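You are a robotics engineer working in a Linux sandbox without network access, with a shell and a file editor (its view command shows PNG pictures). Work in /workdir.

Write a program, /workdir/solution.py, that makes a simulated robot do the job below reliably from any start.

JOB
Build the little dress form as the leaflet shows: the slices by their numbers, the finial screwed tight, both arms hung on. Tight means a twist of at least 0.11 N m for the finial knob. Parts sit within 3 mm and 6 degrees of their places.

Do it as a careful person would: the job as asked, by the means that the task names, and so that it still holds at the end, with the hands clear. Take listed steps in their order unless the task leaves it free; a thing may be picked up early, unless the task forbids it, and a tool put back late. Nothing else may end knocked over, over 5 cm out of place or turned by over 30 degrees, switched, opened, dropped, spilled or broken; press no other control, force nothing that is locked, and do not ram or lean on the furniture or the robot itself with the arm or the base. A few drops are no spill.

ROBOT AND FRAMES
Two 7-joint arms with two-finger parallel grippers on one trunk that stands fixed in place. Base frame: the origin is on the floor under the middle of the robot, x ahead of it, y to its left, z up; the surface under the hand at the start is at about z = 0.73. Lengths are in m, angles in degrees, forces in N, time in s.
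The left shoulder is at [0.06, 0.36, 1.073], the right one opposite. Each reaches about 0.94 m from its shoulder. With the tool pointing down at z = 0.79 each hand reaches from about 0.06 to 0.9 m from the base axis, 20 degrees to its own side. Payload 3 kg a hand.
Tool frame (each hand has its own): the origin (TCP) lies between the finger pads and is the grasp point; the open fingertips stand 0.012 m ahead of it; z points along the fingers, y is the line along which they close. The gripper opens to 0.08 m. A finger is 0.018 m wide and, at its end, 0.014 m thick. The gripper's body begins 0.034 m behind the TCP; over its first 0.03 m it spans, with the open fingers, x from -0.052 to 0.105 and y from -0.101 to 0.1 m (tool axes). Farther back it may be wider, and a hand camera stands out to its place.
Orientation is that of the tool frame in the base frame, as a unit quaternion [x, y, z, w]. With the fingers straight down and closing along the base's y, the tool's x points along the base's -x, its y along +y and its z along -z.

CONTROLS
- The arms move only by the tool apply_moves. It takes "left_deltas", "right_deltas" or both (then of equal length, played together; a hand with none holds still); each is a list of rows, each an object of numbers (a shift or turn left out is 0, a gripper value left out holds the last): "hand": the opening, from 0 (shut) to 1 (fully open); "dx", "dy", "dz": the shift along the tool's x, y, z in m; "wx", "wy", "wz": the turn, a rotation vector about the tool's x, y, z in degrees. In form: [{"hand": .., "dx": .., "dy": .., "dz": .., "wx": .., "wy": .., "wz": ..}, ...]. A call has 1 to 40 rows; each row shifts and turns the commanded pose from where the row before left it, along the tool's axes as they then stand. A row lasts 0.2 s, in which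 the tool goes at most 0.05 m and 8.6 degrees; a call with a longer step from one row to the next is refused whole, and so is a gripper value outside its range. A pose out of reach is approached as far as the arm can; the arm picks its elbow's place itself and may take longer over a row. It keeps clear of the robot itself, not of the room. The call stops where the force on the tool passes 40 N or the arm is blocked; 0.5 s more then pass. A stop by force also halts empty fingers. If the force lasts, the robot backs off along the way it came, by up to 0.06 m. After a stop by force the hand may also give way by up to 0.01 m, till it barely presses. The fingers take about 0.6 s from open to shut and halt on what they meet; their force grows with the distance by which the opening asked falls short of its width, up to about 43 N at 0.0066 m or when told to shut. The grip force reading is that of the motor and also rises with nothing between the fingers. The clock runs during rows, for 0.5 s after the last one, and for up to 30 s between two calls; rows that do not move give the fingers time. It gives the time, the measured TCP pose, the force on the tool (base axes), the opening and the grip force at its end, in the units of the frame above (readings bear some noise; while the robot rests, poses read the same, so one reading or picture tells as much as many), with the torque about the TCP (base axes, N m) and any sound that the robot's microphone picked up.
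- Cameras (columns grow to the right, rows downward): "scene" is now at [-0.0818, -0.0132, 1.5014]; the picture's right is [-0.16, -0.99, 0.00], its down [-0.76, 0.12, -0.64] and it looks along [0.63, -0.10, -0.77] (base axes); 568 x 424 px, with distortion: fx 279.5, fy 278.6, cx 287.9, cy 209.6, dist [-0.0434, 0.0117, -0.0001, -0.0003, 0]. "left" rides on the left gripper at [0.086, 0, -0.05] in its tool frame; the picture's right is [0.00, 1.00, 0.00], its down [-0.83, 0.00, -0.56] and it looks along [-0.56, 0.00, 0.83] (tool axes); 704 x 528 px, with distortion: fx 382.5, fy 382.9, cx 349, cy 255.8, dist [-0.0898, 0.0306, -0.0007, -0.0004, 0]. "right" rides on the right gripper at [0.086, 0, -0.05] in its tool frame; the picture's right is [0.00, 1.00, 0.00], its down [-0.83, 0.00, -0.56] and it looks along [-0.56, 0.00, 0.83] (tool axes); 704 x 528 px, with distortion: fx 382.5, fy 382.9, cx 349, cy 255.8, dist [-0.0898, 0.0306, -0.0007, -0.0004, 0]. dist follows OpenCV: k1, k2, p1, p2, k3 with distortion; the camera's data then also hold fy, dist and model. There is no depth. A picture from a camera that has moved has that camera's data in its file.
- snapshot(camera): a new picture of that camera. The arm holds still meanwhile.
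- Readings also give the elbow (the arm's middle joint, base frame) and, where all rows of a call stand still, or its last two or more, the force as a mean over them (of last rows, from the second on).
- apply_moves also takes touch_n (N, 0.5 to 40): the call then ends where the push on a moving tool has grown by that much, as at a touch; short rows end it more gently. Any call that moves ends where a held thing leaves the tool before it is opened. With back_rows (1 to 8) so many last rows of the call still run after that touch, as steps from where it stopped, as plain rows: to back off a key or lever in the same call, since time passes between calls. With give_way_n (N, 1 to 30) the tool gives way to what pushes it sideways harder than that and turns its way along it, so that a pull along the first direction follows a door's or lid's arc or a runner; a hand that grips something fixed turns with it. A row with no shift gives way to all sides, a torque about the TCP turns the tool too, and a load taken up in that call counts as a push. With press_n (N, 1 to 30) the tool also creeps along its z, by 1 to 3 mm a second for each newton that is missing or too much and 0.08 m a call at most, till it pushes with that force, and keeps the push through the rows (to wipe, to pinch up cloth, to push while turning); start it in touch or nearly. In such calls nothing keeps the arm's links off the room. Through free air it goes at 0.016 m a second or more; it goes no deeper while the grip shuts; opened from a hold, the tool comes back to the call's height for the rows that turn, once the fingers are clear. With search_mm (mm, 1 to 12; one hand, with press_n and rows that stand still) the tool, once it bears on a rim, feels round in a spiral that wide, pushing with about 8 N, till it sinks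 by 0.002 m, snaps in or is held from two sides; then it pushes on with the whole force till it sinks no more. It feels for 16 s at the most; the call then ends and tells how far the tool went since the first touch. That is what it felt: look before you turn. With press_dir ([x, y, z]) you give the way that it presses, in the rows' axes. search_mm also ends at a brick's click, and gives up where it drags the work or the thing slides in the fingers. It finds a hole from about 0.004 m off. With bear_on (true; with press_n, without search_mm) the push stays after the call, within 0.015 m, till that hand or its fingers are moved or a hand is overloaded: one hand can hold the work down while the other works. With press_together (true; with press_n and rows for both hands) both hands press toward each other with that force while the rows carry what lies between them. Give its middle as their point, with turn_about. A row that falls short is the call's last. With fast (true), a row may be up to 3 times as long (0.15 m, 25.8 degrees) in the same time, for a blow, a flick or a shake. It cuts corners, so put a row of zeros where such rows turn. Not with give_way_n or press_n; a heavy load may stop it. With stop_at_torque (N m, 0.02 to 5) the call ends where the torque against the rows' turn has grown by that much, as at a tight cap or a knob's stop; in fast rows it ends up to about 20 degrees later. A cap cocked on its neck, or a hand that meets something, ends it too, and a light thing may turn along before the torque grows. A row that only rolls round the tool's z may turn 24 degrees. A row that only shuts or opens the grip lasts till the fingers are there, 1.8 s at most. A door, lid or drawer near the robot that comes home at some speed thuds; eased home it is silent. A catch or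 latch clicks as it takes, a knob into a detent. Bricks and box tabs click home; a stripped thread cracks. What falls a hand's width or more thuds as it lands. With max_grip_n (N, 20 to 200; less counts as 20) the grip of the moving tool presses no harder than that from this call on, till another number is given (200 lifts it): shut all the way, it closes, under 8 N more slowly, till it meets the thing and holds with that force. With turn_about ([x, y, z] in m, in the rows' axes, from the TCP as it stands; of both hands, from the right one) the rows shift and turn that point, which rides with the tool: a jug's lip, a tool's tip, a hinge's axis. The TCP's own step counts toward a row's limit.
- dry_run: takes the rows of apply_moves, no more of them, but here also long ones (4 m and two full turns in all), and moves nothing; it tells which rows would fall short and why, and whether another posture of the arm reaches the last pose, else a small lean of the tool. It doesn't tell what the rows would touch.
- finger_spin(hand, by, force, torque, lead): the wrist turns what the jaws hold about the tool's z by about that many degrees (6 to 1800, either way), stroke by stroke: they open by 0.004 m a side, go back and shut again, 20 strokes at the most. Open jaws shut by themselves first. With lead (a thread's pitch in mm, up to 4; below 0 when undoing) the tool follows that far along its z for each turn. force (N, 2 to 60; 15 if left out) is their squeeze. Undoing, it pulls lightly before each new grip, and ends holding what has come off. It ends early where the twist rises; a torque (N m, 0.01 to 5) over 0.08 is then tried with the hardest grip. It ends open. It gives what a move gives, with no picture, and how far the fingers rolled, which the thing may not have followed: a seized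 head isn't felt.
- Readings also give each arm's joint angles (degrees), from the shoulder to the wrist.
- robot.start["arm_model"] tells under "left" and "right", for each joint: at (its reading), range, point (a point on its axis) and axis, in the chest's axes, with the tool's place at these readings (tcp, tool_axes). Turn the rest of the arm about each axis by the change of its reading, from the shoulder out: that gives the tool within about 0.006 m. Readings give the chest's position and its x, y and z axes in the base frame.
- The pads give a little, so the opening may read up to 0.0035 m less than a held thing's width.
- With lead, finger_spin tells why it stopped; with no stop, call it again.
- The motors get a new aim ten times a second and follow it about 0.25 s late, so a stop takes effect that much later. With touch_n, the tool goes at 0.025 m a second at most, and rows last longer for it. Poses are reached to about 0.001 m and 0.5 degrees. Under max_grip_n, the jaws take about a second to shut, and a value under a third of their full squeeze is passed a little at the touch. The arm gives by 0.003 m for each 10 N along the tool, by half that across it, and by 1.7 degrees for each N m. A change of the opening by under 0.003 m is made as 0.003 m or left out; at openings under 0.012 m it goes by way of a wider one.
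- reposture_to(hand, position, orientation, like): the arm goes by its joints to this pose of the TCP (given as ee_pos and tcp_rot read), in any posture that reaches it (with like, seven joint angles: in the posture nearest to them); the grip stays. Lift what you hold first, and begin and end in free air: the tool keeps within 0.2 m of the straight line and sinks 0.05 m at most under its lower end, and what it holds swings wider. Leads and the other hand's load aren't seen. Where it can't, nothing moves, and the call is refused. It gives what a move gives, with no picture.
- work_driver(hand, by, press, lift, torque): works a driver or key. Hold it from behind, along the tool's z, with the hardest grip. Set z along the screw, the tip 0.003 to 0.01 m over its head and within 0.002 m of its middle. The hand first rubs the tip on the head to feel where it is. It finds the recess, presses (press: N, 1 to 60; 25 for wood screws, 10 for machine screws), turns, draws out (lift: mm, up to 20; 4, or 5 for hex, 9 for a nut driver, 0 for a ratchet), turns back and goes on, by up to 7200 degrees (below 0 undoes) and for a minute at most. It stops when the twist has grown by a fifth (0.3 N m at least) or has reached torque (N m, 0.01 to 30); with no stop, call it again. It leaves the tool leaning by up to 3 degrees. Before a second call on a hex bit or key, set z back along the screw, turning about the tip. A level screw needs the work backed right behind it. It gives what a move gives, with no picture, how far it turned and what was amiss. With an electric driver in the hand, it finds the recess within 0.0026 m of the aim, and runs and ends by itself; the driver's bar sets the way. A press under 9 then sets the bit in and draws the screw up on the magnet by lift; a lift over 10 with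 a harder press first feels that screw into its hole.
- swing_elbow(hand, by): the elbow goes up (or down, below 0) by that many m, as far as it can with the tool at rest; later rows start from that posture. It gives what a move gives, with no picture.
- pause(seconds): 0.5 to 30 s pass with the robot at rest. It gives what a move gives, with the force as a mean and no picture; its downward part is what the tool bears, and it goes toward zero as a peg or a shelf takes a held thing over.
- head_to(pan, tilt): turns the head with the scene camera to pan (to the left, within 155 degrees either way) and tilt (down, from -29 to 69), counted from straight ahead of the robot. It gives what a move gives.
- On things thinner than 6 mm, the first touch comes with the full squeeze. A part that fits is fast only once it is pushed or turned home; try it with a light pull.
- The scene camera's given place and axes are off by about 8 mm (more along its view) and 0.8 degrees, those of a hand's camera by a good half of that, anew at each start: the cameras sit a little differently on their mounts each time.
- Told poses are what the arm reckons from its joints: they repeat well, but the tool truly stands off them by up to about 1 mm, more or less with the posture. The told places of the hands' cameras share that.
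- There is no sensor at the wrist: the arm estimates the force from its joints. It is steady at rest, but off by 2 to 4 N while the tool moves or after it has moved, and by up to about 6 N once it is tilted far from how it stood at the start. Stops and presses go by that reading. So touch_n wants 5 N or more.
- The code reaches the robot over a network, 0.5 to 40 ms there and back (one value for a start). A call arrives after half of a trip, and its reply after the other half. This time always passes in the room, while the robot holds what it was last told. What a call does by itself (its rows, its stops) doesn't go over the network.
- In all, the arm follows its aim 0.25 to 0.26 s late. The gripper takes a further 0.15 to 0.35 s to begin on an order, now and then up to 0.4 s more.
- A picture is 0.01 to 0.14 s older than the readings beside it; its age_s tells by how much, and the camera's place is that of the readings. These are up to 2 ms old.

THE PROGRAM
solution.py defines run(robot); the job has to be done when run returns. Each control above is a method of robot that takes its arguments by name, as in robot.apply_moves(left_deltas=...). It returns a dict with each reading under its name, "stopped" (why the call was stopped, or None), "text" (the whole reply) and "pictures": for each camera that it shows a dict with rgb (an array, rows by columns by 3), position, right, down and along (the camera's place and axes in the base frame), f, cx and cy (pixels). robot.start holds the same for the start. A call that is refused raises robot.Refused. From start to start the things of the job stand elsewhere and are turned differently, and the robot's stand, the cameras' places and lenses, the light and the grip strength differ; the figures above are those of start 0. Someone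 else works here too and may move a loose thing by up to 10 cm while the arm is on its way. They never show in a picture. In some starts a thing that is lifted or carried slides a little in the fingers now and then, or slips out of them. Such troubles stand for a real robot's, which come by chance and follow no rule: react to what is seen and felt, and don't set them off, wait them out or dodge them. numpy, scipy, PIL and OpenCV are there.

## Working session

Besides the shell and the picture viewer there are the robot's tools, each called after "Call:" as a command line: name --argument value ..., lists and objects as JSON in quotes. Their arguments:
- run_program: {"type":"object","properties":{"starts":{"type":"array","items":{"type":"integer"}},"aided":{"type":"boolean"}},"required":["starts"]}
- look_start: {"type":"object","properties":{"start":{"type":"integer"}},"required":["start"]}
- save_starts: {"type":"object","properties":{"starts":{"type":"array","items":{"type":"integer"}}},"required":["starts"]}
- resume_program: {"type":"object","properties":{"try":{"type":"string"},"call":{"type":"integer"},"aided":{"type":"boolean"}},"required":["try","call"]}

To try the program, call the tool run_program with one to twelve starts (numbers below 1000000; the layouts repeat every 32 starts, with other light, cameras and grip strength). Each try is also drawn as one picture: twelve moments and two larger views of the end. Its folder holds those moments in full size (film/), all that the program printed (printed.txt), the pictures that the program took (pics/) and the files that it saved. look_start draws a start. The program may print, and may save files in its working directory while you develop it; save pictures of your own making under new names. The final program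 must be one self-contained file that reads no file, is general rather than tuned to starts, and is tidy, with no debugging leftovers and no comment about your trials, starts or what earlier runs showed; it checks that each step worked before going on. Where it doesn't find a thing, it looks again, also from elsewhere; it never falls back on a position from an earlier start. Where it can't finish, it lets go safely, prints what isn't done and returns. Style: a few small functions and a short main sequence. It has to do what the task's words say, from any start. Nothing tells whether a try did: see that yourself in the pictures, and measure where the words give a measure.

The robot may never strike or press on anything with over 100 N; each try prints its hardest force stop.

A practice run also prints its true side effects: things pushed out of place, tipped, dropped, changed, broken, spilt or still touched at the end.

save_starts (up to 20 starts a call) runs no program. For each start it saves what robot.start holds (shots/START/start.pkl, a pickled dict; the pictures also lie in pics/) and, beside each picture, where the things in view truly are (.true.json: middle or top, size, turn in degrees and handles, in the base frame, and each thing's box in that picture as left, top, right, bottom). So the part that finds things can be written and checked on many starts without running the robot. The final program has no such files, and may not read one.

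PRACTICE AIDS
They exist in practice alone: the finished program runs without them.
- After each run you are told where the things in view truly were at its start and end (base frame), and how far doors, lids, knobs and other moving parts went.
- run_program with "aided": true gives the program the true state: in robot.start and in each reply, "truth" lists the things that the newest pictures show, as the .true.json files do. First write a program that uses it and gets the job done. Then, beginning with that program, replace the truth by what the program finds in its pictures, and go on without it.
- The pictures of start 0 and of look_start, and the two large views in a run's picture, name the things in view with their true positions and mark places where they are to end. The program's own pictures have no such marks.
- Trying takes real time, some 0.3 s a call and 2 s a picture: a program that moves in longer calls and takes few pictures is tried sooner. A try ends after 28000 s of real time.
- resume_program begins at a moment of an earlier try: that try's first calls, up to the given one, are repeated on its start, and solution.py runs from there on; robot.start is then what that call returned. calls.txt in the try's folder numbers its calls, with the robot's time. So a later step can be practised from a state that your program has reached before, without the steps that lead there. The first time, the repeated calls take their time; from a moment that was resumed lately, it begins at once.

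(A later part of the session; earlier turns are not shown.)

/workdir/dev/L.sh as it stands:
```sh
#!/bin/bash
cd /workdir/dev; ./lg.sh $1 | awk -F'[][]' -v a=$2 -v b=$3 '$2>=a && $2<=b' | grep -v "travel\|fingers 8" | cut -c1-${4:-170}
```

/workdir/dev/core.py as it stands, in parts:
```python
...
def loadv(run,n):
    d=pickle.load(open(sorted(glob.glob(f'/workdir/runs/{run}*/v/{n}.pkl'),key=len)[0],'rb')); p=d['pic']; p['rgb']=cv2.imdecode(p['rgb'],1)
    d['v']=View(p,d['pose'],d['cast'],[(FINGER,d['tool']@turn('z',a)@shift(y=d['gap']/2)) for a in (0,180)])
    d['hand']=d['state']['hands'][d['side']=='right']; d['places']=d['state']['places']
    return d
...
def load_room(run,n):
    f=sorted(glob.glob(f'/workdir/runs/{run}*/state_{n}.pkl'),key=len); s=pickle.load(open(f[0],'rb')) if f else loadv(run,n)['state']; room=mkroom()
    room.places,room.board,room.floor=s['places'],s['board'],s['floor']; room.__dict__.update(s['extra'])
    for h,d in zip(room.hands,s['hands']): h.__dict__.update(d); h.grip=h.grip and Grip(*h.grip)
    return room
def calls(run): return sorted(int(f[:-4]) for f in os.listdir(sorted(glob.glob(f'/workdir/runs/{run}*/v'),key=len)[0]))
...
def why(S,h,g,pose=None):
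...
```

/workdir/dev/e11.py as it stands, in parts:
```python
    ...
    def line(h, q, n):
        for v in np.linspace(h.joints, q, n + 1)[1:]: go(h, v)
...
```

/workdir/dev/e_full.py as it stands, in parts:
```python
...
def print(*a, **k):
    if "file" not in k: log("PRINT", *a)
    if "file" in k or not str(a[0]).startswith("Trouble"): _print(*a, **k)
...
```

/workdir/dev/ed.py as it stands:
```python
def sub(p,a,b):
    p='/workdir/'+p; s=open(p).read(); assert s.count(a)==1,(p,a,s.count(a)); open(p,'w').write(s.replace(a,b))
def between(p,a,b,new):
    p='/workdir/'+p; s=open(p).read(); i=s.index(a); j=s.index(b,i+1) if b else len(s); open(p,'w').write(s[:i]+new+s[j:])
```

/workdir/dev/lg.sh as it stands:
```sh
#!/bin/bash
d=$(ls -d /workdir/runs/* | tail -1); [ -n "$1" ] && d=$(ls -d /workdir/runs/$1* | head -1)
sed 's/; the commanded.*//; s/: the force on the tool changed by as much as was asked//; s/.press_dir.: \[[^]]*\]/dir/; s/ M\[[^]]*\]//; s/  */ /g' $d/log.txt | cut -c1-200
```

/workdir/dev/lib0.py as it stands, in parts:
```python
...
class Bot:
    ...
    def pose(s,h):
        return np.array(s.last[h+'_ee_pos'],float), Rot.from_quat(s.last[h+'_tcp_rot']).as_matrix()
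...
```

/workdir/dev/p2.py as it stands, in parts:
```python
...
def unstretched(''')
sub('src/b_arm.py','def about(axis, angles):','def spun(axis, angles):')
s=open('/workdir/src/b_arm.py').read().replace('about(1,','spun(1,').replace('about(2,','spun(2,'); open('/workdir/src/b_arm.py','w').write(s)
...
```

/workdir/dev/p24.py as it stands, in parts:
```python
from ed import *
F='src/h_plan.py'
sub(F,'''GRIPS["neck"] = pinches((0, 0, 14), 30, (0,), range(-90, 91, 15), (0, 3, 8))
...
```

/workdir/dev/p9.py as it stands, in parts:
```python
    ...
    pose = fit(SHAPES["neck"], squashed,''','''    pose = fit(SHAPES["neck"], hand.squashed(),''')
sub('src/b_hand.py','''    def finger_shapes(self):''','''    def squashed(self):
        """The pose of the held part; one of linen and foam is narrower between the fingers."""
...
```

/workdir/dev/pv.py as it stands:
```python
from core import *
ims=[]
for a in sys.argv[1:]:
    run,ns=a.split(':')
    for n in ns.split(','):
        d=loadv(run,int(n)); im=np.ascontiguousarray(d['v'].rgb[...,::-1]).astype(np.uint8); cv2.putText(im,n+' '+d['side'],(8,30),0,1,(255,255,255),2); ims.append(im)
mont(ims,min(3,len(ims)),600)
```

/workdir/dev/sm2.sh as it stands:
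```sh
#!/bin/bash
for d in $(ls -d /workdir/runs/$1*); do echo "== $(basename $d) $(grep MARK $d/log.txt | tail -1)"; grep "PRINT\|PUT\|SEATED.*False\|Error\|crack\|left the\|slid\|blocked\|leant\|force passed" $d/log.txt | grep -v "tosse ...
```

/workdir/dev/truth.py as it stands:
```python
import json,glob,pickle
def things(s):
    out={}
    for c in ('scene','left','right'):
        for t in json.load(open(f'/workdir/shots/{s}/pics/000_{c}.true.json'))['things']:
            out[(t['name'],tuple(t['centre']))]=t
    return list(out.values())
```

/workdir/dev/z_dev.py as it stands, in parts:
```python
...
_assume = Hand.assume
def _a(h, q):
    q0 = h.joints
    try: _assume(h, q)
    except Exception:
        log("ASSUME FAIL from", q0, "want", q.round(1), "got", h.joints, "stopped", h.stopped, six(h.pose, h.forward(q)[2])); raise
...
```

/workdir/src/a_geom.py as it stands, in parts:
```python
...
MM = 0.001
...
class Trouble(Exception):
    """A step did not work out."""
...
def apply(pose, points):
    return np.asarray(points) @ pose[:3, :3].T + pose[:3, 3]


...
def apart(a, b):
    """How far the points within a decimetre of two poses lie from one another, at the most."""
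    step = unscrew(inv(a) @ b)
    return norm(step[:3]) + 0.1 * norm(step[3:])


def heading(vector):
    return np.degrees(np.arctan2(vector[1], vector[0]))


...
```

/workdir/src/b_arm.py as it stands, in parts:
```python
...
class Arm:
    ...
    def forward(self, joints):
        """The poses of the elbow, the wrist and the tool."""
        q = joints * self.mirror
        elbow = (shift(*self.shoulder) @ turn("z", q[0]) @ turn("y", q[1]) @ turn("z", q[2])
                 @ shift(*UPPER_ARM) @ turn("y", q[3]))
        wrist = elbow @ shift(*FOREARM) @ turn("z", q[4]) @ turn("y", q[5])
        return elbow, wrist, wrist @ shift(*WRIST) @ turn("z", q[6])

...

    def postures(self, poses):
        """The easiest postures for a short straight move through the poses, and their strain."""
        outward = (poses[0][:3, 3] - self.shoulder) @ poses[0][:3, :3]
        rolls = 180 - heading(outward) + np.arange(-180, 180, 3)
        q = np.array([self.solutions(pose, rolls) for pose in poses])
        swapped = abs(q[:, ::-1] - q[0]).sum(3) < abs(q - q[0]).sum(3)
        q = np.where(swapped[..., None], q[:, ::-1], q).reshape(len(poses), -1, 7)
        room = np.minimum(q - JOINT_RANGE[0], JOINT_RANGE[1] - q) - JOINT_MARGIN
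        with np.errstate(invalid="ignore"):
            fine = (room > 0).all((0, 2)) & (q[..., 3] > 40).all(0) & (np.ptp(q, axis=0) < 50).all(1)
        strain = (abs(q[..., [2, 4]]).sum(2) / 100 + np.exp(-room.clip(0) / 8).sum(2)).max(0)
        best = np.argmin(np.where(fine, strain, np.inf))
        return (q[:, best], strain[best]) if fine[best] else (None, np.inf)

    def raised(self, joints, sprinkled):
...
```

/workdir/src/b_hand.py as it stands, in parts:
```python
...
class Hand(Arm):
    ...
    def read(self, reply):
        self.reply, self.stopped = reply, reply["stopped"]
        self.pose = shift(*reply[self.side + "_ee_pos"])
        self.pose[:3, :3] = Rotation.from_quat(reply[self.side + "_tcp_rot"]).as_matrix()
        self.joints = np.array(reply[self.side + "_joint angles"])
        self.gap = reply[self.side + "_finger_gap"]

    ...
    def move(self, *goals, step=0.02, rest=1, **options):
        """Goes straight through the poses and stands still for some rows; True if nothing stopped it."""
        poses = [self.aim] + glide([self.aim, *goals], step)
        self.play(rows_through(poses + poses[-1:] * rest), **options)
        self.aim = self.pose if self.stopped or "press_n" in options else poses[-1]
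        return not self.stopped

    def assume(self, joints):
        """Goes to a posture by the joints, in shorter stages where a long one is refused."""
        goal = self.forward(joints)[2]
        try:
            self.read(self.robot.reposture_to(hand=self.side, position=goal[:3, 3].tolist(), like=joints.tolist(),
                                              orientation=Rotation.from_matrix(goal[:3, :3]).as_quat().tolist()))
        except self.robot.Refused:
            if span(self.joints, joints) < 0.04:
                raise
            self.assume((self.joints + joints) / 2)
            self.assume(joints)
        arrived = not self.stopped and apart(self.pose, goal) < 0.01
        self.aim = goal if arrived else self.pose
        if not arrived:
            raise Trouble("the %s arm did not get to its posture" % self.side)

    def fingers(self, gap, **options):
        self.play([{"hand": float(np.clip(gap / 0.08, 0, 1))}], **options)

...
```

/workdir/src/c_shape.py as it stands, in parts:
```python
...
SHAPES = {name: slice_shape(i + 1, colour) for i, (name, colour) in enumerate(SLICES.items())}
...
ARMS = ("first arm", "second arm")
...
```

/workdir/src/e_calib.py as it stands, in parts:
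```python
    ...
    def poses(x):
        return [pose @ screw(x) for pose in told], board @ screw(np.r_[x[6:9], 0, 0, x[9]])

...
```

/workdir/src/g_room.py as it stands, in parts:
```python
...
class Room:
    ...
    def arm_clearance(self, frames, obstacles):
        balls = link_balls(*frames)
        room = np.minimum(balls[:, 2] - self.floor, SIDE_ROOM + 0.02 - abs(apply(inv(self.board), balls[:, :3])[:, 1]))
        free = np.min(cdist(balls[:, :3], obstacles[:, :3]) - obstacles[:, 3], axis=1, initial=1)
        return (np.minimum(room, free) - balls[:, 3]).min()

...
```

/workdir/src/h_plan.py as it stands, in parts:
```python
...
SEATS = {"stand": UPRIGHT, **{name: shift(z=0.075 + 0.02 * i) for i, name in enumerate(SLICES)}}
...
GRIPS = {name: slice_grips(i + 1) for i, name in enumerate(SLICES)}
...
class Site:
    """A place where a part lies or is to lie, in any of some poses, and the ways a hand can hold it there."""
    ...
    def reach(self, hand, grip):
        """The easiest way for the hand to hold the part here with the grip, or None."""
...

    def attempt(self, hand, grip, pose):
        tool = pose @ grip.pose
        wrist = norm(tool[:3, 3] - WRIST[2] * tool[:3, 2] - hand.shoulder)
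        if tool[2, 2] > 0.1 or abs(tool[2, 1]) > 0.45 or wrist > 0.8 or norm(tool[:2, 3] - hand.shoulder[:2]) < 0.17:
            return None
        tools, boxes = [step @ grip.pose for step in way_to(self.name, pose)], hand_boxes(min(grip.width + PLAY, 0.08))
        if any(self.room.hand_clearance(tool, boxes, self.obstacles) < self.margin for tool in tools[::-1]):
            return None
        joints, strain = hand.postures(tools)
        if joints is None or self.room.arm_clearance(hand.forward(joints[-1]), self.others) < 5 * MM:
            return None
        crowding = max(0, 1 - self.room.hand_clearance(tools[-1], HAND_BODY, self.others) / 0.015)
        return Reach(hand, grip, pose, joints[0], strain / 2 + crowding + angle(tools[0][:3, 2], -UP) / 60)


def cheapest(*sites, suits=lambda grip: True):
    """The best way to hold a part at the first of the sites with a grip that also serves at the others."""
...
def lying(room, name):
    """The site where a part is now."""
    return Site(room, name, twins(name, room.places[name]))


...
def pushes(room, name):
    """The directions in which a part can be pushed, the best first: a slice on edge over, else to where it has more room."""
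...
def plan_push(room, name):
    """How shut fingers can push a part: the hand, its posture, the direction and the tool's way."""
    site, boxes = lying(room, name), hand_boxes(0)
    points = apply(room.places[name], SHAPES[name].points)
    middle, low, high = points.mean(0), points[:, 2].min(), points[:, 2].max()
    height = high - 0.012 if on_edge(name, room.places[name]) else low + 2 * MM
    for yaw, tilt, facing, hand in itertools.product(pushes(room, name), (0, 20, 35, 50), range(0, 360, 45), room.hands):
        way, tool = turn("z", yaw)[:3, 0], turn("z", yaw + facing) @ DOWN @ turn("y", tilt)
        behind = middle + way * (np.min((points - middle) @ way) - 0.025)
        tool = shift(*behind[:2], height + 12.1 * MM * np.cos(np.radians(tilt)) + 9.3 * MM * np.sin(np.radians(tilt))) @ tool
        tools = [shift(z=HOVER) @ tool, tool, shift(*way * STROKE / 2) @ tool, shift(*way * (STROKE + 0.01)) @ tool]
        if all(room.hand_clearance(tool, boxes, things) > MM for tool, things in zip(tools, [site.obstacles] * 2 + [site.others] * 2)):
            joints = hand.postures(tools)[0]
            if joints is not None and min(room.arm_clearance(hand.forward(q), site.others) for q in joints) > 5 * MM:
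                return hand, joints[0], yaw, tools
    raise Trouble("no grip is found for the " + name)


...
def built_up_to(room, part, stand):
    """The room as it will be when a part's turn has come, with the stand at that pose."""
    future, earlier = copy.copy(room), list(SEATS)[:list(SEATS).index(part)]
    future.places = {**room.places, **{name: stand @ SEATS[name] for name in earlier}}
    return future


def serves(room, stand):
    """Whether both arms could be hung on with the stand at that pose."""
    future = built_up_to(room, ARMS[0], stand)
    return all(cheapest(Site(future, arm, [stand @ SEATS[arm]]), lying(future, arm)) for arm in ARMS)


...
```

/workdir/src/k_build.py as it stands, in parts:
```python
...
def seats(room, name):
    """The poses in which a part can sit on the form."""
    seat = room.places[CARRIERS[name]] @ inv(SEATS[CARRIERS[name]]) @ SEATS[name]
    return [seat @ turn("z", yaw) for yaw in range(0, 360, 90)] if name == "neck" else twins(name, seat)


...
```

```bash
cd /workdir/dev; grep "OK\|REF " ../runs/042_start18/log.txt | cut -c1-200
```

```text
[4] OK   [ 25. -30. -20. 146. -33.  82. -20.] [ 25. -30. -21. 146. -33.  83. -20.] [-0.38 -0.08 -0.05 -0.03  0.03  0.24]
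[5] OK   [ 54. -19. -41. 162. -66.  74. -36.] [ 51. -18. -38. 162. -66.  73. -36.] [-0.24  0.05 -0.04  0.05 -0.11 -0.23]
[5] REF  [  90.    4.  -64.  165. -110.   62.  -35.] [ 51. -18. -38. 162. -66.  73. -36.]
[6] OK   [ 61. -13. -44. 163. -77.  70. -36.] [ 57. -12. -41. 163. -76.  69. -36.] [-0.96  0.66  0.29  0.23 -0.08 -0.22]
[7] OK   [ 71.  -7. -51. 164. -88.  67. -36.] [ 67.  -7. -47. 164. -88.  67. -36.] [-0.79  0.29  0.11 -0.08  0.04  0.05]
[8] OK   [ 80.  -2. -57. 164. -99.  64. -35.] [ 68.  -2. -45. 164. -99.  64. -35.] [ 0.03 -0.22  0.66 -0.04 -0.   -0.14]
[8] REF  [  90.    4.  -64.  165. -110.   62.  -35.] [ 68.  -2. -45. 164. -99.  64. -35.]
[9] OK   [ 44. -15. -30. 153. -66.  73. -25.] [ 42. -15. -28. 153. -65.  73. -25.] [-0.19  0.13  0.19 -0.18  0.16  0.16]
[10] OK   [ 20. -28. -15. 142. -33.  82. -14.] [ 19. -28. -14. 142. -33.  82. -14.] [ 0.65 -0.13 -0.06  0.07 -0.1   0.08]
[11] OK   [ -4. -42.   0. 130.   0.  92.  -4.] [ -3. -42.   0. 130.  -0.  91.  -4.] [ 0.3  -0.8   0.3   0.23 -0.23 -0.11]
[12] OK   [ 28. -24. -22. 139. -32.  84.  -7.] [ 27. -23. -21. 139. -32.  84.  -7.] [-0.   -0.1  -0.14  0.07  0.17  0.13]
[13] OK   [ 60.  -5. -44. 147. -64.  78. -10.] [ 57.  -5. -41. 147. -64.  78. -10.] [-0.17 -0.18 -0.47 -0.18  0.17 -0.1 ]
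[14] OK   [ 91.  13. -66. 156. -96.  71. -14.] [ 91.  13. -66. 156. -96.  71. -14.] [ 0.12  0.14  0.46 -0.06 -0.16  0.01]
[15] OK   [ 43. -15. -32. 143. -48.  81.  -8.] [ 44. -15. -33. 143. -48.  82.  -8.] [-0.36 -0.2   0.68 -0.03  0.02 -0.01]
[16] OK   [ 44. -15. -33. 143. -48.  82.  -8.] [ 44. -15. -33. 143. -48.  82.  -8.] [ 0.29 -0.49  0.44 -0.15 -0.02  0.1 ]
[17] OK   [ 44. -15. -33. 143. -48.  82.  -8.] [ 44. -15. -33. 143. -48.  82.  -8.] [ 0.17 -0.4   0.39 -0.15 -0.01  0.09]
[18] OK   [ 43. -15. -33. 143. -48.  81.  -8.] [ 44. -15. -33. 143. -48.  82.  -8.] [ 0.06 -0.3   0.43 -0.16 -0.    0.07]
[19] OK   [ 43. -15. -32. 143. -48.  81.  -8.] [ 44. -15. -33. 143. -48.  82.  -8.] [-0.06 -0.2   0.48 -0.16  0.01  0.06]
[20] OK   [ 50. -11. -37. 145. -54.  80.  -9.] [ 44. -11. -32. 145. -54.  79. -10.] [ 0.07 -0.47  0.16 -0.12  0.02  0.  ]
[21] OK   [ 56.  -8. -41. 146. -60.  79. -10.] [ 52.  -8. -38. 146. -60.  79. -10.] [-0.48  0.26  0.43  0.13 -0.06 -0.1 ]
[22] OK   [ 61.  -4. -45. 148. -66.  78. -10.] [ 53.  -4. -37. 148. -66.  77. -11.] [-0.6   0.02 -0.13 -0.17 -0.02  0.01]
[23] OK   [ 67.  -1. -49. 150. -72.  76. -11.] [ 54.  -1. -36. 150. -72.  76. -11.] [ 0.06  0.28 -0.39 -0.17  0.21  0.3 ]
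[24] OK   [ 73.   2. -53. 151. -78.  75. -12.] [ 54.   2. -34. 151. -78.  76. -12.] [-0.15  0.2   0.46  0.1   0.21  0.04]
[25] OK   [ 79.   6. -57. 153. -84.  74. -12.] [ 82.   6. -60. 153. -84.  73. -12.] [-0.11  0.28 -0.07  0.   -0.    0.05]
[26] OK   [ 85.   9. -62. 154. -90.  72. -13.] [ 86.  10. -63. 154. -90.  72. -13.] [ 0.17  0.23  0.18 -0.23 -0.2  -0.07]
[27] OK   [ 91.  13. -66. 156. -96.  71. -14.] [ 91.  13. -66. 156. -96.  71. -14.] [-0.48 -0.76  0.16 -0.06  0.21  0.02]
[28] OK   [ 85.   9. -62. 154. -90.  72. -13.] [ 85.  10. -62. 154. -90.  72. -13.] [ 0.41  0.01 -0.08 -0.09 -0.19 -0.06]
[29] OK   [ 79.   6. -58. 153. -84.  74. -12.] [ 84.   7. -62. 153. -84.  73. -12.] [ 0.03 -0.28 -0.19 -0.22 -0.23  0.24]
[30] OK   [ 73.   2. -53. 151. -78.  75. -12.] [ 71.   2. -52. 151. -78.  75. -12.] [ 0.42 -0.22 -0.32  0.2  -0.21  0.23]
[31] OK   [ 67.  -1. -49. 150. -72.  76. -11.] [ 70.  -1. -52. 150. -72.  76. -11.] [ 0.11  0.4   0.17  0.08 -0.17  0.08]
[32] OK   [ 61.  -4. -45. 148. -66.  77. -10.] [ 62.  -4. -46. 148. -66.  78. -10.] [ 0.08  0.5   0.06 -0.09 -0.27 -0.22]
[33] OK   [ 55.  -8. -41. 146. -60.  79. -10.] [ 56.  -8. -42. 146. -60.  79. -10.] [-0.19 -0.07  0.06  0.29 -0.08 -0.15]
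[34] OK   [ 49. -11. -37. 145. -54.  80.  -9.] [ 47. -11. -34. 145. -54.  80. -10.] [ 0.44  0.44  0.26 -0.11  0.03  0.03]
[35] OK   [ 43. -15. -32. 143. -48.  81.  -8.] [ 46. -15. -35. 143. -49.  82.  -8.] [-0.66 -0.3   0.18 -0.09 -0.05  0.19]
[36] OK   [ 21. -28. -17. 137. -24.  87.  -6.] [ 20. -29. -16. 137. -24.  86.  -6.] [-0.5   0.03  0.4   0.13 -0.17  0.15]
[37] OK   [ -4. -42.   0. 130.   0.  92.  -4.] [ -3. -42.  -0. 130.  -0.  92.  -4.] [-0.5 -0.3  0.6 -0.  -0.  -0. ]
```

```bash
cd /workdir/dev; python3 - <<'E'
from ed import *
between('src/b_hand.py','    def assume(self','    def fingers(self','''    def assume(self, joints, splits=3):
        """Goes to a posture by the joints; where that is refused, in shorter stages, and at last in a straight line."""
        goal = self.forward(joints)[2]
        try:
            self.read(self.robot.reposture_to(hand=self.side, position=goal[:3, 3].tolist(), like=joints.tolist(),
                                              orientation=Rotation.from_matrix(goal[:3, :3]).as_quat().tolist()))
        except self.robot.Refused:
            if splits:
                self.assume((self.joints + joints) / 2, splits - 1)
                self.assume(joints, splits - 1)
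            else:
                self.move(goal)
        arrived = not self.stopped and apart(self.pose, goal) < 0.01
        self.aim = goal if arrived else self.pose
        if not arrived:
            raise Trouble("the %s arm did not get to its posture" % self.side)

''')
sub('src/b_arm.py','''    def postures(self, poses):
        """The easiest postures for a short straight move through the poses, and their strain."""''','''    def postures(self, poses, suit=lambda postures: True):
        """The easiest postures that suit a short straight move through the poses, and their strain."""''')
sub('src/b_arm.py','''        best = np.argmin(np.where(fine, strain, np.inf))
        return (q[:, best], strain[best]) if fine[best] else (None, np.inf)
''','''        ranked = np.argsort(np.where(fine, strain, np.inf))[:min(fine.sum(), 60):5]
        return next(((q[:, index], strain[index]) for index in ranked if suit(q[:, index])), (None, np.inf))
''')
sub('src/h_plan.py','''        joints, strain = hand.postures(tools)
        if joints is None or self.room.arm_clearance(hand.forward(joints[-1]), self.others) < 5 * MM:
            return None
''','''        joints, strain = hand.postures(tools, functools.partial(self.admits, hand))
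        if joints is None:
            return None
''')
sub('src/h_plan.py','''    def attempt(self, hand, grip, pose):''','''    def admits(self, hand, postures):
        return self.room.arm_clearance(hand.forward(postures[-1]), self.others) > max(5 * MM, 7 * self.margin)

    def attempt(self, hand, grip, pose):''')
sub('src/h_plan.py','''            joints = hand.postures(tools)[0]
            if joints is not None and min(room.arm_clearance(hand.forward(q), site.others) for q in joints) > 5 * MM:
''','''            joints = hand.postures(tools, lambda postures: site.admits(hand, postures) and site.admits(hand, postures[:2]))[0]
            if joints is not None:
''')
sub('src/h_plan.py','''    """Whether both arms could be hung on with the stand at that pose."""
    future = built_up_to(room, ARMS[0], stand)
    return all(cheapest(Site(future, arm, [stand @ SEATS[arm]]), lying(future, arm)) for arm in ARMS)''','''    """Whether both arms could be hung on, with room to spare, with the stand at that pose."""
    future = built_up_to(room, ARMS[0], stand)
    return all(cheapest(*(Site(future, arm, [pose], 2 * MM) for pose in (stand @ SEATS[arm], room.places[arm]))) for arm in ARMS)''')
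sub('dev/z_dev.py','''def _a(h, q):
    q0 = h.joints
    try: _assume(h, q)''','''def _a(h, q, *a):
    q0 = h.joints
    try: _assume(h, q, *a)''')
E
cat > t60.py <<'E'
from t15 import *
R=load_room('041_start7',calls('041_start7')[-1]); n=ARMS[0]; L=lying(R,n); G=Site(R,n,seats(R,n))
for i in range(22):
    r=L.reach(R.hands[1],GRIPS[n][i]); g=G.reach(R.hands[1],GRIPS[n][i])
    if r and g: print(i,r.joints.round(),r.cost,R.arm_clearance(R.hands[1].forward(r.joints),L.others))
E
python3 t60.py; (time python3 t15.py $(seq 0 15)) > o1.txt 2>&1 & (time python3 t15.py $(seq 16 31)) > o2.txt 2>&1; wait; cat o1.txt o2.txt | cut -c1-200
```

```text
8 [-25.  49.  55.  98. -69.  84. -37.] 1.1818735726368543 0.01965909789550553
15 [ 25.  29. -13. 108.  -9.  47. 109.] 0.7776225523818617 0.024869023521593286
Still running in the background as job /tmp/bash_jobs.1000/539f60d192d0 (pid 10666).
```

```bash
cd /workdir/dev; ./sm2.sh 041_start17 60 200 | cut -c1-1500; n=$(grep -m1 "PUSH" ../runs/041_start17/log.txt | sed 's/^\[\([0-9]*\).*/\1/'); ./L.sh 041_start17 $((n-10)) $((n+150)) 190 | grep "move\|PUSH\|apply_moves\|judge belly 0.[3-9]\|search\|TOSS" | head -60
```

```text
== 041_start17 [1041] MARK done real 1767
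[119] PUT [ 0 -0 0] right w11;[144] TOSS belly [ 15 -58 236] from stand 63;[164] PUSH belly;[183] PUSH belly;[195] PUSH belly;[207] PUSH belly;[218] PUSH belly;[229] PUSH belly;[241] the belly could not be taken up;[257] PUSH belly;[269] PUSH belly;[280] PUSH belly;[295] PUSH belly;[310] PUSH belly;[326] PUSH belly;[337] the belly could not be taken up;[353] PUSH belly;[368] PUSH belly;[381] PUSH belly;[397] PUSH belly;[411] PUSH belly;[432] the belly could not be taken up;[457] PUSH belly;[472] PUSH belly;[484] PUSH belly;[500] PUSH belly;[516] PUSH belly;[532] the belly could not be taken up;[551] PUSH belly;[570] PUSH belly;[581] PUSH belly;[663] TOSS waist [102 276 164] from stand 291;[763] TOSS rib [ 96 287 211] from stand 300;[863] TOSS shoulder [ -3 -202 238] from stand 206;[931] TOSS neck [ 66 40 284] from stand 76;[949] PUSH neck;[949] no grip is found for the neck;[971] PUSH neck;[971] no grip is found for the neck;[993] PUSH neck;[993] no grip is found for the neck;[1015] PUSH neck;[1015] no grip is found for the neck;[1037] PUSH neck;[1037] no grip is found for the neck;[1041] Not done: mounting the neck, mounting the disc, mount;
[156] search belly 0.68 T [ 0.3 -0.4 0.1] yaw 0.4 tilt 156.4/155
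[164] judge belly 0.70 [-0.05 0.13 0.02 0.06 0.33 0.05] T [ 0.3 -0.2 0.1] yaw 0.4 tilt 156.7/155
[164] judge belly 0.50 [ 0.18 0.25 -0. 0.09 0.21 0.17] T [ 0.5 -0.1 0.1] yaw -179.5 tilt 156.6/155
[164] PRINT PUSH belly
[171] move l {'touch_n': 8} err [-0.73 0.19 0.43 -0. -0.16 -0. ] F[ 0.6 0.2 -2.3] gap 0.0/32
[172] move l {} err [-0.03 -0.11 0.33 -0. -0.32 -0. ] F[ 0.4 -0.4 -1.4] gap 0.0/32
[183] search belly 0.72 T [ 0.3 -0.6 0.1] yaw 0.2 tilt 155.1/155
[183] PRINT PUSH belly
[187] move r {'touch_n': 8} err [-0.08 -0.05 0.29 0.34 -0.34 0. ] F[1. 0.6 0.1] gap 0.0/24
[188] move r {} err [-0.08 -0.05 0.09 0.23 -0.34 0. ] F[ 1.3 0. -0.2] gap 0.0/25
[195] search belly 0.65 T [-0.1 0.2 0.6] yaw -0.2 tilt 155.4/155
[195] PRINT PUSH belly
[198] move r {'touch_n': 8} err [-0.09 -0.27 0.02 0.16 -0.02 -0.21] F[-0.4 -0.7 1.6] gap 0.0/29
[199] move r {} err [-0.09 -0.37 0.42 0.16 -0.02 -0.27] F[ 1.6 -1.3 0. ] gap 0.0/29
[207] search belly 0.72 T [ 0. -0.6 0.3] yaw -0.2 tilt 155.7/155
[207] PRINT PUSH belly
[210] move r {'touch_n': 8} err [ 0.13 0.09 -0.13 -0.22 0.06 0.2 ] F[ 0.7 0.3 -0.9] gap 0.0/32
[211] move r {} err [ 0.43 0.29 -0.73 -0.19 0.17 0.2 ] F[-0.1 -1.5 0.9] gap 0.0/32
[218] search belly 0.66 T [ 0.3 -0.1 0.3] yaw -0.1 tilt 155.8/155
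[218] PRINT PUSH belly
[221] move r {'touch_n': 8} err [ 0.42 0.2 0.19 0.2 -0.26 0.18] F[0.7 0.6 0.3] gap 0.0/32
[222] move r {} err [ 0.22 -0. -0.21 0.08 -0.24 0.18] F[1.8 0.1 0.4] gap 0.0/32
[229] search belly 0.62 T [-0.1 -0.8 0.1] yaw -0.4 tilt 155.8/155
[229] PRINT PUSH belly
[232] move r {'touch_n': 8} err [-0.07 -0.07 -0.09 -0.11 0.01 -0.06] F[ 1.5 -1.3 -1. ] gap 0.0/32
[233] move r {} err [-0.17 -0.07 -0.29 -0.11 0.01 -0.17] F[ 1.3 -1.1 -0.5] gap 0.0/32
[241] search belly 0.64 T [-0.1 -0.6 0.6] yaw -0.0 tilt 155.6/155
[257] judge belly 0.64 [-0.01 -0.16 -0.34 0.13 -0.1 -0.14] T [-0.1 -0.7 0.3] yaw -0.2 tilt 155.5/155
[257] judge belly 0.46 [ 0.11 -0.13 -0.36 0.43 0.65 -0.14] T [ 0. -0.7 0.2] yaw 179.8 tilt 156.3/155
[257] PRINT PUSH belly
[261] move r {'touch_n': 8} err [-0.5 -0.4 0.22 -0.03 -0.08 -0.08] F[0.8 0.1 0.9] gap 0.0/20
[262] move r {} err [-0.2 -0.5 0.22 -0.03 -0.08 -0.08] F[ 0.5 -0.5 -0.2] gap 0.0/20
[269] search belly 0.69 T [ 0.1 -0.6 0.4] yaw -0.4 tilt 155.3/155
[269] PRINT PUSH belly
[272] move r {'touch_n': 8} err [-0.07 -0.05 -0.05 -0. -0. -0.26] F[ 1. -1.2 -0.2] gap 0.0/23
[273] move r {} err [ 0.03 -0.35 -0.05 -0. -0. -0.26] F[ 1. -0.4 1.3] gap 0.0/23
[280] search belly 0.72 T [-0.2 0.1 0.2] yaw -0.6 tilt 155.8/155
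[280] PRINT PUSH belly
[285] move l {'touch_n': 8} err [-0.42 0.15 -0.35 0.08 0.14 0.13] F[ 0.7 3.7 -0.8] gap 0.0/30
[286] move l {} err [-0.42 0.25 -0.15 0.08 0.14 0.13] F[ 0.6 -0.5 -1.9] gap 0.0/30
[295] search belly 0.72 T [ 0.1 -0.7 1.2] yaw -0.5 tilt 155.6/156
[295] PRINT PUSH belly
[300] move l {'touch_n': 8} err [-0.29 0. -0.07 0.02 -0.16 0.21] F[-0.4 0. -1.1] gap 0.0/30
[301] move l {} err [-0.09 0. -0.07 0.02 -0.16 0.21] F[ 1.5 -0.3 -2. ] gap 0.0/31
[310] search belly 0.74 T [ 0.2 -0.6 0.5] yaw -0.3 tilt 155.7/155
[310] PRINT PUSH belly
```

```bash
cd /workdir/dev; cat o1.txt o2.txt | cut -c1-200; cat > t62.py <<'E'
from t15 import *
C=calls('041_start17')
for n in (164,183,195,207,218,229,241,269,295,310,353,397,457,500,551,581):
    c=min(x for x in C if x>n+1); R=load_room('041_start17',c); P=R.places['belly']
    print(n,(apply(inv(R.board),apply(P,SHAPES['belly'].middle))*1e3).round(),'yaw %.0f'%heading(P[:3,0]),'stand',(apply(inv(R.board),R.places['stand'][:3,3])*1e3).round(),R.board[:3,3])
E
python3 t62.py
```

```text
0 30s 
1 41s 
2 55s seco r w22 t50 => l w22 t43
3 64s STAND [-26. -18.   0.] l w55 t-0 | firs r w22 t50 => l w22 t43
4 82s STAND [-23.  -3.  -0.] r w55 t-0 | wais l w11 t20 => r w38 t-0
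5 217s STAND [-64. -58.  25.] l w55 t-0 | seco r w22 t50 => l w22 t43
6 212s STAND [-11.  14.  25.] l w55 t-0 | fini l w27 t20 => r w22 t28
7 73s 
16 39s 
17 55s STAND [  9. -43.  -0.] r w55 t-0 | bell r w11 t-0 => r w38 t-0
18 48s PRE neck r w30 t-0
19 36s 
20 61s fini l w27 t20 => r w22 t38
21 160s STAND [-54.   0.  25.] l w55 t-0
22 41s 
23 70s STAND [ -48. -135.    0.] l w55 t-0
24 49s 
164 [ 42. -93.  14.] yaw -78 stand [1. 3. 1.] [ 0.62 -0.01  0.74]
183 [ 96. -97.  14.] yaw -93 stand [1. 3. 1.] [ 0.62 -0.01  0.74]
195 [  52. -124.   15.] yaw -102 stand [1. 3. 1.] [ 0.62 -0.01  0.74]
207 [ 106. -141.   14.] yaw -105 stand [1. 3. 1.] [ 0.62 -0.01  0.74]
218 [  54. -144.   14.] yaw -122 stand [1. 3. 1.] [ 0.62 -0.01  0.74]
229 [   5. -156.   14.] yaw -130 stand [1. 3. 1.] [ 0.62 -0.01  0.74]
241 [ -45. -149.   15.] yaw -105 stand [1. 3. 1.] [ 0.62 -0.01  0.74]
269 [ -42. -204.   14.] yaw -123 stand [1. 3. 1.] [ 0.62 -0.01  0.74]
295 [ -76. -211.   15.] yaw -154 stand [1. 3. 1.] [ 0.62 -0.01  0.74]
310 [ -57. -163.   14.] yaw -155 stand [1. 3. 1.] [ 0.62 -0.01  0.74]
353 [ -75. -167.   14.] yaw -163 stand [1. 3. 1.] [ 0.62 -0.01  0.74]
397 [ -82. -232.   14.] yaw -160 stand [1. 3. 1.] [ 0.62 -0.01  0.74]
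457 [ -82. -227.   14.] yaw -169 stand [1. 3. 1.] [ 0.62 -0.01  0.74]
500 [ -66. -176.   15.] yaw -122 stand [1. 3. 1.] [ 0.62 -0.01  0.74]
551 [ -92. -267.   15.] yaw -180 stand [1. 3. 1.] [ 0.62 -0.01  0.74]
581 [ -79. -187.   14.] yaw -167 stand [1. 3. 1.] [ 0.62 -0.01  0.74]
```

```bash
cd /workdir/dev; kill -- -$(cat /tmp/bash_jobs.1000/539f60d192d0/pid); cat > t62.py <<'E'
from t15 import *
C=calls('041_start17')
for n in (229,295):
    c=min(x for x in C if x>n+1); c=max(x for x in C if x<=n); R=load_room('041_start17',c); N='belly'
    c=min(x for x in C if x>n+1); R=load_room('041_start17',c); L=lying(R,N); G=Site(R,N,seats(R,N))
    print(n,R.places[N][2,:3])
    for h in R.hands:
        print(h.side,'lying',[i for i,g in enumerate(GRIPS[N]) if L.reach(h,g)],'seat',[i for i,g in enumerate(GRIPS[N]) if g.exact and G.reach(h,g)])
    for i,g in enumerate(GRIPS[N]):
        t=R.places[N]@g.pose
        if t[2,2]<-.5 and i<70 and n==229: print(i,round(g.width*1e3),round(t[2,1],2),why(L,R.hands[1],g))
E
python3 t62.py | cut -c1-220
```

```text
229 [ 0.03 -0.41 -0.91]
left lying [] seat [0, 1, 2, 3, 4, 5, 6, 7, 8, 9, 10, 11, 12, 13, 14, 15, 16, 17, 18, 19, 20, 21, 22, 23, 24, 25, 26, 27, 28, 29, 30, 31, 32, 33, 202, 203]
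right lying [] seat [0, 1, 2, 3, 4, 5, 6, 7, 8, 9, 10, 11, 12, 13, 14, 15, 16, 17, 18, 19, 20, 21, 22, 23, 24, 25, 26, 27, 28, 29, 30, 31, 32, 33, 34, 35, 202, 203]
36 52 -0.41 z[ 0.62  0.22 -0.75] floor -19.0 {'belly': array([19.8,  0. ,  5.8])} IK True arm 47
37 52 -0.41 z[ 0.62  0.22 -0.75] floor -16.0 {'belly': array([23.1,  2.6,  7.1])} IK True arm 49
38 52 -0.41 z[ 0.62  0.22 -0.75] floor -13.8 {'belly': array([25.5,  5.3,  7.1])} IK True arm 50
39 52 -0.41 z[ 0.48 -0.03 -0.88] floor -10.6 {'belly': array([21.4,  1.4,  7.1])} IK True arm 72
40 52 -0.41 z[ 0.48 -0.03 -0.88] floor -7.1 {'belly': array([25.2,  4.9,  7.1])} IK True arm 75
41 52 -0.41 z[ 0.48 -0.03 -0.88] floor -4.5 {'belly': array([28.1,  7.6,  7.1])} IK True arm 78
42 52 -0.41 z[ 0.3  -0.28 -0.91] floor -8.7 {'belly': array([23.9,  3.4,  7.1])} IK True arm 39
43 52 -0.41 z[ 0.3  -0.28 -0.91] floor -5.1 {'belly': array([27.9,  7.4,  7.1])} IK True arm 40
44 52 -0.41 z[ 0.3  -0.28 -0.91] floor -2.3 {'belly': array([30.9, 10.4,  7.1])} IK True arm 41
45 52 -0.41 z[ 0.08 -0.5  -0.86] floor -10.9 {'stand': array([24.3, 17.4,  5.3]), 'belly': array([21.4,  0.9,  7.1])} IK True arm 1
46 52 -0.41 z[ 0.08 -0.5  -0.86] floor -7.5 {'belly': array([25.2,  4.8,  7.1])} IK True arm 1
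47 52 -0.41 z[ 0.08 -0.5  -0.86] floor -4.9 {'belly': array([28.1,  7.7,  7.1])} IK True arm 1
48 52 -0.41 z[-0.14 -0.68 -0.72] floor -13.1 {'stand': array([-1.5, -1.5, -1.5]), 'hem': array([-1.5, -1.5,  6.7]), 'hip': array([-1.5,  4.6, 20.9]), 'belly': array([19.8,  0. ,  5.7])} IK True arm -31
49 52 -0.41 z[-0.14 -0.68 -0.72] floor -10.2 {'stand': array([-1.5, -1.5, -1.5]), 'hem': array([-1.5, -1.5,  2.7]), 'hip': array([-1.5,  0.6, 16.9]), 'belly': array([23.1,  2.7,  7.1])} IK True arm -33
50 52 -0.41 z[-0.14 -0.68 -0.72] floor -8.0 {'stand': array([-1.5, -1.5, -1.5]), 'hem': array([-1.5, -1.5, -0.3]), 'hip': array([-1.5, -1.5, 13.9]), 'belly': array([25.5,  5. ,  7.1])} IK True arm -34
51 52 0.41 z[-0.14 -0.68 -0.72] floor -24.7 {'stand': array([-1.5, -1.5, -1.5]), 'hem': array([-1.5, -1.5,  6.7]), 'hip': array([-1.5,  4.6, 20.9]), 'belly': array([19.8,  0. ,  5.7])} IK True arm -31
52 52 0.41 z[-0.14 -0.68 -0.72] floor -21.8 {'stand': array([-1.5, -1.5, -1.5]), 'hem': array([-1.5, -1.5,  2.7]), 'hip': array([-1.5,  0.6, 16.9]), 'belly': array([23.1,  2.7,  7.1])} IK True arm -33
53 52 0.41 z[-0.14 -0.68 -0.72] floor -19.6 {'stand': array([-1.5, -1.5, -1.5]), 'hem': array([-1.5, -1.5, -0.3]), 'hip': array([-1.5, -1.5, 13.9]), 'belly': array([25.5,  5. ,  7.1])} IK True arm -34
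54 52 0.41 z[ 0.08 -0.5  -0.86] floor -10.9 {'stand': array([24.3, 17.4,  5.3]), 'belly': array([21.4,  0.9,  7.1])} IK True arm 1
55 52 0.41 z[ 0.08 -0.5  -0.86] floor -7.5 {'belly': array([25.2,  4.8,  7.1])} IK True arm 1
56 52 0.41 z[ 0.08 -0.5  -0.86] floor -4.9 {'belly': array([28.1,  7.7,  7.1])} IK True arm 1
57 52 0.41 z[ 0.3  -0.28 -0.91] floor -8.7 {'belly': array([23.9,  3.4,  7.1])} IK True arm 39
58 52 0.41 z[ 0.3  -0.28 -0.91] floor -5.1 {'belly': array([27.9,  7.4,  7.1])} IK True arm 40
59 52 0.41 z[ 0.3  -0.28 -0.91] floor -2.3 {'belly': array([30.9, 10.4,  7.1])} IK True arm 41
60 52 0.41 z[ 0.48 -0.03 -0.88] floor -10.6 {'belly': array([21.4,  1.4,  7.1])} IK True arm 65
61 52 0.41 z[ 0.48 -0.03 -0.88] floor -7.1 {'belly': array([25.2,  4.9,  7.1])} IK True arm 68
62 52 0.41 z[ 0.48 -0.03 -0.88] floor -4.5 {'belly': array([28.1,  7.6,  7.1])} IK True arm 71
63 52 0.41 z[ 0.62  0.22 -0.75] floor -12.1 {'belly': array([19.8,  0. ,  5.8])} IK True arm 47
64 52 0.41 z[ 0.62  0.22 -0.75] floor -9.1 {'belly': array([23.1,  2.6,  7.1])} IK True arm 49
65 52 0.41 z[ 0.62  0.22 -0.75] floor -6.9 {'belly': array([25.5,  5.3,  7.1])} IK True arm 50
295 [ 0.03 -0.41 -0.91]
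left lying [] seat [0, 1, 2, 3, 4, 5, 6, 7, 8, 9, 10, 11, 12, 13, 14, 15, 16, 17, 18, 19, 20, 21, 22, 23, 24, 25, 26, 27, 28, 29, 30, 31, 32, 33, 202, 203]
right lying [] seat [0, 1, 2, 3, 4, 5, 6, 7, 8, 9, 10, 11, 12, 13, 14, 15, 16, 17, 18, 19, 20, 21, 22, 23, 24, 25, 26, 27, 28, 29, 30, 31, 32, 33, 34, 35, 202, 203]
```

```bash
cd /workdir/dev; cat t58.py; cat > t62.py <<'E'
from t15 import *
for run,N in (('041_start17','neck'),('041_start13','hip')):
    C=calls(run); R=load_room(run,C[-1]); L=lying(R,N); P=R.places[N]
    print(N,apply(inv(R.board),P[:3,3])*1e3,P[:3,2],'leaflet',apply(inv(R.board),R.places['leaflet'][:3,3])*1e3,pushes(R,N))
    d=loadv(run,C[-1]); print(C[-4:])
    if N=='neck':
      for i,g in enumerate(GRIPS[N]):
        for p in L.poses[::12]:
            t=p@g.pose
            if t[2,2]<-.5 and abs(t[2,1])<.45: print(i,round(g.width*1e3),why(L,R.hands[0],g,p))
E
python3 t62.py | cut -c1-200 | head -40; python3 pv.py 041_start17:947,948,945,946 041_start13:$(ls ../runs/041_start13/v | sort -n | tail -2 | sed 's/.pkl//' | paste -sd,) 2>&1 | tail -3
```

```text
from t15 import *
def drop(R,n,rest,rng):
    while True:
        a,b=(apply(inv(R.board),p)[:2] for p in (apply(R.places[n],SHAPES[n].middle),R.places['stand'][:3,3]))
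        xy=a+(b-a)*rng.uniform()+rng.normal(0,.05 if n in ROUND else .03,2)
        if xy[0]<-.2: continue
        P=settled(SHAPES[n],R.board@shift(*xy)@turn('z',rng.uniform(0,360))@rest@shift(*-SHAPES[n].middle),R.board)
        pts=apply(P,SHAPES[n].sparse); ob=R.obstacles(without=[n])
        if (cdist(pts,ob[:,:3])-ob[:,3]).min()>0: return P,xy
def scene(s,rng):
    f='/workdir/dev/scene_%d.pkl'%s
    if not os.path.exists(f):
        R=room_of(s,rng); S=R.places['stand']
        if not serves(R,S): R.places['stand']=plan_stand(R)[1].pose
        pickle.dump((R.places,R.board),open(f,'wb'))
    R=mkroom(); R.places,R.board=pickle.load(open(f,'rb')); R.floor=BOARD_Z
    return R
def attempt(F,n,depth=0):
    G=Site(F,n,seats(F,n)); r=plan_fetch(lying(F,n),G)
    if r and r[1]:
        h=r[0].hand; h.load=n; h.hold=inv(r[0].grip.pose)
        try: plan_meeting(F,h,[[backed(g.pose),g.pose] for g in r[1]]); return 'hand'
        except Trouble: return 'NOMEET'
        finally: h.load=None
    if r: return 'direct'
    if plan_stopover(F,n,G): return 'stop'
    if depth>2: return 'STUCK'
    try: h,q,yaw,way=plan_push(F,n)
    except Trouble: return 'NOPUSH'
    P=F.places[n]; F.tried[n,yaw//45]+=1
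    if on_edge(n,P): return 'topple%.0f'%(-turn('z',yaw)[:3,0]@P[:3,2]*2)
    F.places[n]=settled(SHAPES[n],shift(*STROKE*turn('z',yaw)[:3,0])@P,F.board); r=attempt(F,n,depth+1)
    return 'P'+r if r.isupper() else 'p'+r
if __name__=='__main__':
  N=int(sys.argv[1])
  for n in sys.argv[2:]:
    for k,rest in list(enumerate(KINDS[n][1]))[3*(n in SLICES):]:
        rng=np.random.default_rng(k); c=Counter(); bad=[]; t0=time.time()
        for i in range(N):
            s=(1,4,5,8,9,11,12,14,16,20,25,28)[i%12]; R=scene(s,np.random.default_rng(s)); F=built_up_to(R,n,R.places['stand'])
            P,xy=drop(F,n,rest,rng); F.places[n]=P; r=attempt(F,n); c[r]+=1
            if r.isupper(): bad.append('%s s%d (%.0f,%.0f) ds %.0f x %.2f'%(r,s,*xy*1e3,norm((apply(P,SHAPES[n].middle)-F.places['stand'][:3,3])[:2])*1e3,P[0,3]))
        print(n,rest[2,:3].round(1),dict(c),'%.0fs'%(time.time()-t0),'\n   '+' | '.join(bad),flush=True)
neck [178.65  82.48   6.55] [ 0.58  0.8  -0.13] leaflet [320.06  66.9   -9.1 ] [165, 180, 150, 195, 210, 135, 225, 120, 240, 255, 105, 270, 90, 285]
[1024, 1027, 1034, 1037]
0 30 z[-0.08 -0.11 -0.99] floor -8.5 {'leaflet': array([-5., -5., -5.]), 'neck': array([24. ,  8.9,  7.1])} IK False arm False
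1 30 z[-0.08 -0.11 -0.99] floor -5.5 {'leaflet': array([-5., -5., -5.]), 'neck': array([26.6, 10.4,  7.1])} IK False arm False
2 30 z[-0.08 -0.11 -0.99] floor -0.6 {'leaflet': array([-5., -5., -5.]), 'neck': array([30.8, 13.5,  7.1])} IK False arm False
3 30 z[-0.22 -0.31 -0.92] floor -10.0 {'leaflet': array([-5., -5., -5.]), 'neck': array([23.6,  9.9,  7. ])} IK False arm False
4 30 z[-0.22 -0.31 -0.92] floor -7.2 {'leaflet': array([-5., -5., -5.]), 'neck': array([26.1, 11.2,  7. ])} IK False arm False
5 30 z[-0.22 -0.31 -0.92] floor -2.6 {'leaflet': array([-5., -5., -5.]), 'neck': array([30.4, 13.8,  7. ])} IK False arm False
6 30 z[-0.36 -0.49 -0.79] floor -10.5 {'leaflet': array([-5., -5., -5.]), 'neck': array([22.4,  9.3,  6.9])} IK False arm False
7 30 z[-0.36 -0.49 -0.79] floor -8.2 {'leaflet': array([-5., -5., -5.]), 'neck': array([24.6, 10.2,  6.9])} IK False arm False
8 30 z[-0.36 -0.49 -0.79] floor -4.2 {'leaflet': array([-5., -5., -5.]), 'neck': array([28.6, 12.6,  7. ])} IK False arm False
9 30 z[-0.46 -0.64 -0.61] floor -10.0 {'leaflet': array([-5., -5., -5.]), 'neck': array([21.9,  8.8,  6.7])} IK False arm False
10 30 z[-0.46 -0.64 -0.61] floor -8.2 {'leaflet': array([-5., -5., -5.]), 'neck': array([23.8,  9.7,  6.7])} IK False arm False
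11 30 z[-0.46 -0.64 -0.61] floor -5.2 {'leaflet': array([-5., -5., -5.]), 'neck': array([27.2, 11.8,  7.3])} IK False arm False
27 30 z[-0.46 -0.64 -0.61] floor -53.1 {'leaflet': array([-5., -5., -5.]), 'neck': array([21.9,  8.8,  6.7])} IK False arm False
28 30 z[-0.46 -0.64 -0.61] floor -51.3 {'leaflet': array([-5., -5., -5.]), 'neck': array([23.8,  9.7,  6.7])} IK False arm False
29 30 z[-0.46 -0.64 -0.61] floor -48.3 {'leaflet': array([-5., -5., -5.]), 'neck': array([27.2, 11.8,  7.3])} IK False arm False
30 30 z[-0.36 -0.49 -0.79] floor -27.5 {'leaflet': array([-5., -5., -5.]), 'neck': array([22.4,  9.3,  6.9])} IK False arm False
31 30 z[-0.36 -0.49 -0.79] floor -25.1 {'leaflet': array([-5., -5., -5.]), 'neck': array([24.6, 10.2,  6.9])} IK False arm False
32 30 z[-0.36 -0.49 -0.79] floor -21.1 {'leaflet': array([-5., -5., -5.]), 'neck': array([28.6, 12.6,  7. ])} IK False arm False
33 30 z[-0.22 -0.31 -0.92] floor -10.0 {'leaflet': array([-5., -5., -5.]), 'neck': array([23.6,  9.9,  7. ])} IK False arm False
34 30 z[-0.22 -0.31 -0.92] floor -7.2 {'leaflet': array([-5., -5., -5.]), 'neck': array([26.1, 11.2,  7. ])} IK False arm False
35 30 z[-0.22 -0.31 -0.92] floor -2.6 {'leaflet': array([-5., -5., -5.]), 'neck': array([30.4, 13.8,  7. ])} IK False arm False
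36 30 z[-0.08 -0.11 -0.99] floor -8.5 {'leaflet': array([-5., -5., -5.]), 'neck': array([24. ,  8.9,  7.1])} IK False arm False
37 30 z[-0.08 -0.11 -0.99] floor -5.5 {'leaflet': array([-5., -5., -5.]), 'neck': array([26.6, 10.4,  7.1])} IK False arm False
38 30 z[-0.08 -0.11 -0.99] floor -0.6 {'leaflet': array([-5., -5., -5.]), 'neck': array([30.8, 13.5,  7.1])} IK False arm False
39 40 z[ 0.14 -0.25 -0.96] floor -3.7 {'leaflet': array([-2.3, -5. , -5. ]), 'neck': array([23. ,  9.9,  6.9])} IK True arm 48
40 40 z[ 0.14 -0.25 -0.96] floor 0.2 {'leaflet': array([-0.4, -5. , -5. ]), 'neck': array([26.4, 10.2,  6.9])} IK True arm 50
41 40 z[-0.08 -0.11 -0.99] floor -1.6 {'leaflet': array([-5., -5., -5.]), 'neck': array([24.1,  9.9,  6.9])} IK False arm False
42 40 z[-0.08 -0.11 -0.99] floor 2.4 {'leaflet': array([-5., -5., -5.]), 'neck': array([27.5, 10.4,  6.9])} IK False arm False
43 40 z[-0.28  0.05 -0.96] floor -3.7 {'leaflet': array([-5., -5., -5.]), 'neck': array([23.3,  9.9,  6.9])} IK False arm False
44 40 z[-0.28  0.05 -0.96] floor 0.2 {'leaflet': array([-5., -5., -5.]), 'neck': array([26.7, 10.1,  6.9])} IK False arm False
45 40 z[-0.47  0.2  -0.86] floor -5.0 {'leaflet': array([-5., -5., -5.]), 'neck': array([21.7,  9.5,  6.9])} IK False arm False
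46 40 z[-0.47  0.2  -0.86] floor -1.6 {'leaflet': array([-5., -5., -5.]), 'neck': array([24.9,  9.9,  6.9])} IK False arm False
47 40 z[-0.63  0.34 -0.7 ] floor -5.5 {'leaflet': array([-5., -5., -5.]), 'neck': array([20.9,  8.6,  6.9])} IK False arm False
48 40 z[-0.63  0.34 -0.7 ] floor -2.7 {'leaflet': array([-5., -5., -5.]), 'neck': array([23.4, 10. ,  6.9])} IK False arm False
49 40 z[-0.28  0.05 -0.96] floor -3.7 {'leaflet': array([-5., -5., -5.]), 'neck': array([23.3,  9.9,  6.9])} IK False arm False
50 40 z[-0.28  0.05 -0.96] floor 0.2 {'leaflet': array([-5., -5., -5.]), 'neck': array([26.7, 10.1,  6.9])} IK False arm False
51 40 z[-0.08 -0.11 -0.99] floor -1.6 {'leaflet': array([-5., -5., -5.]), 'neck': array([24.1,  9.9,  6.9])} IK False arm False
52 40 z[-0.08 -0.11 -0.99] floor 2.4 {'leaflet': array([-5., -5., -5.]), 'neck': array([27.5, 10.4,  6.9])} IK False arm False
    d=pickle.load(open(sorted(glob.glob(f'/workdir/runs/{run}*/v/{n}.pkl'),key=len)[0],'rb')); p=d['pic']; p['rgb']=cv2.imdecode(p['rgb'],1)
                       ~~~~~~~~~~~~~~~~~~~~~~~~~~~~~~~~~~~~~~~~~~~~~~~~~~~~~~~~~~~~^^^
IndexError: list index out of range
```

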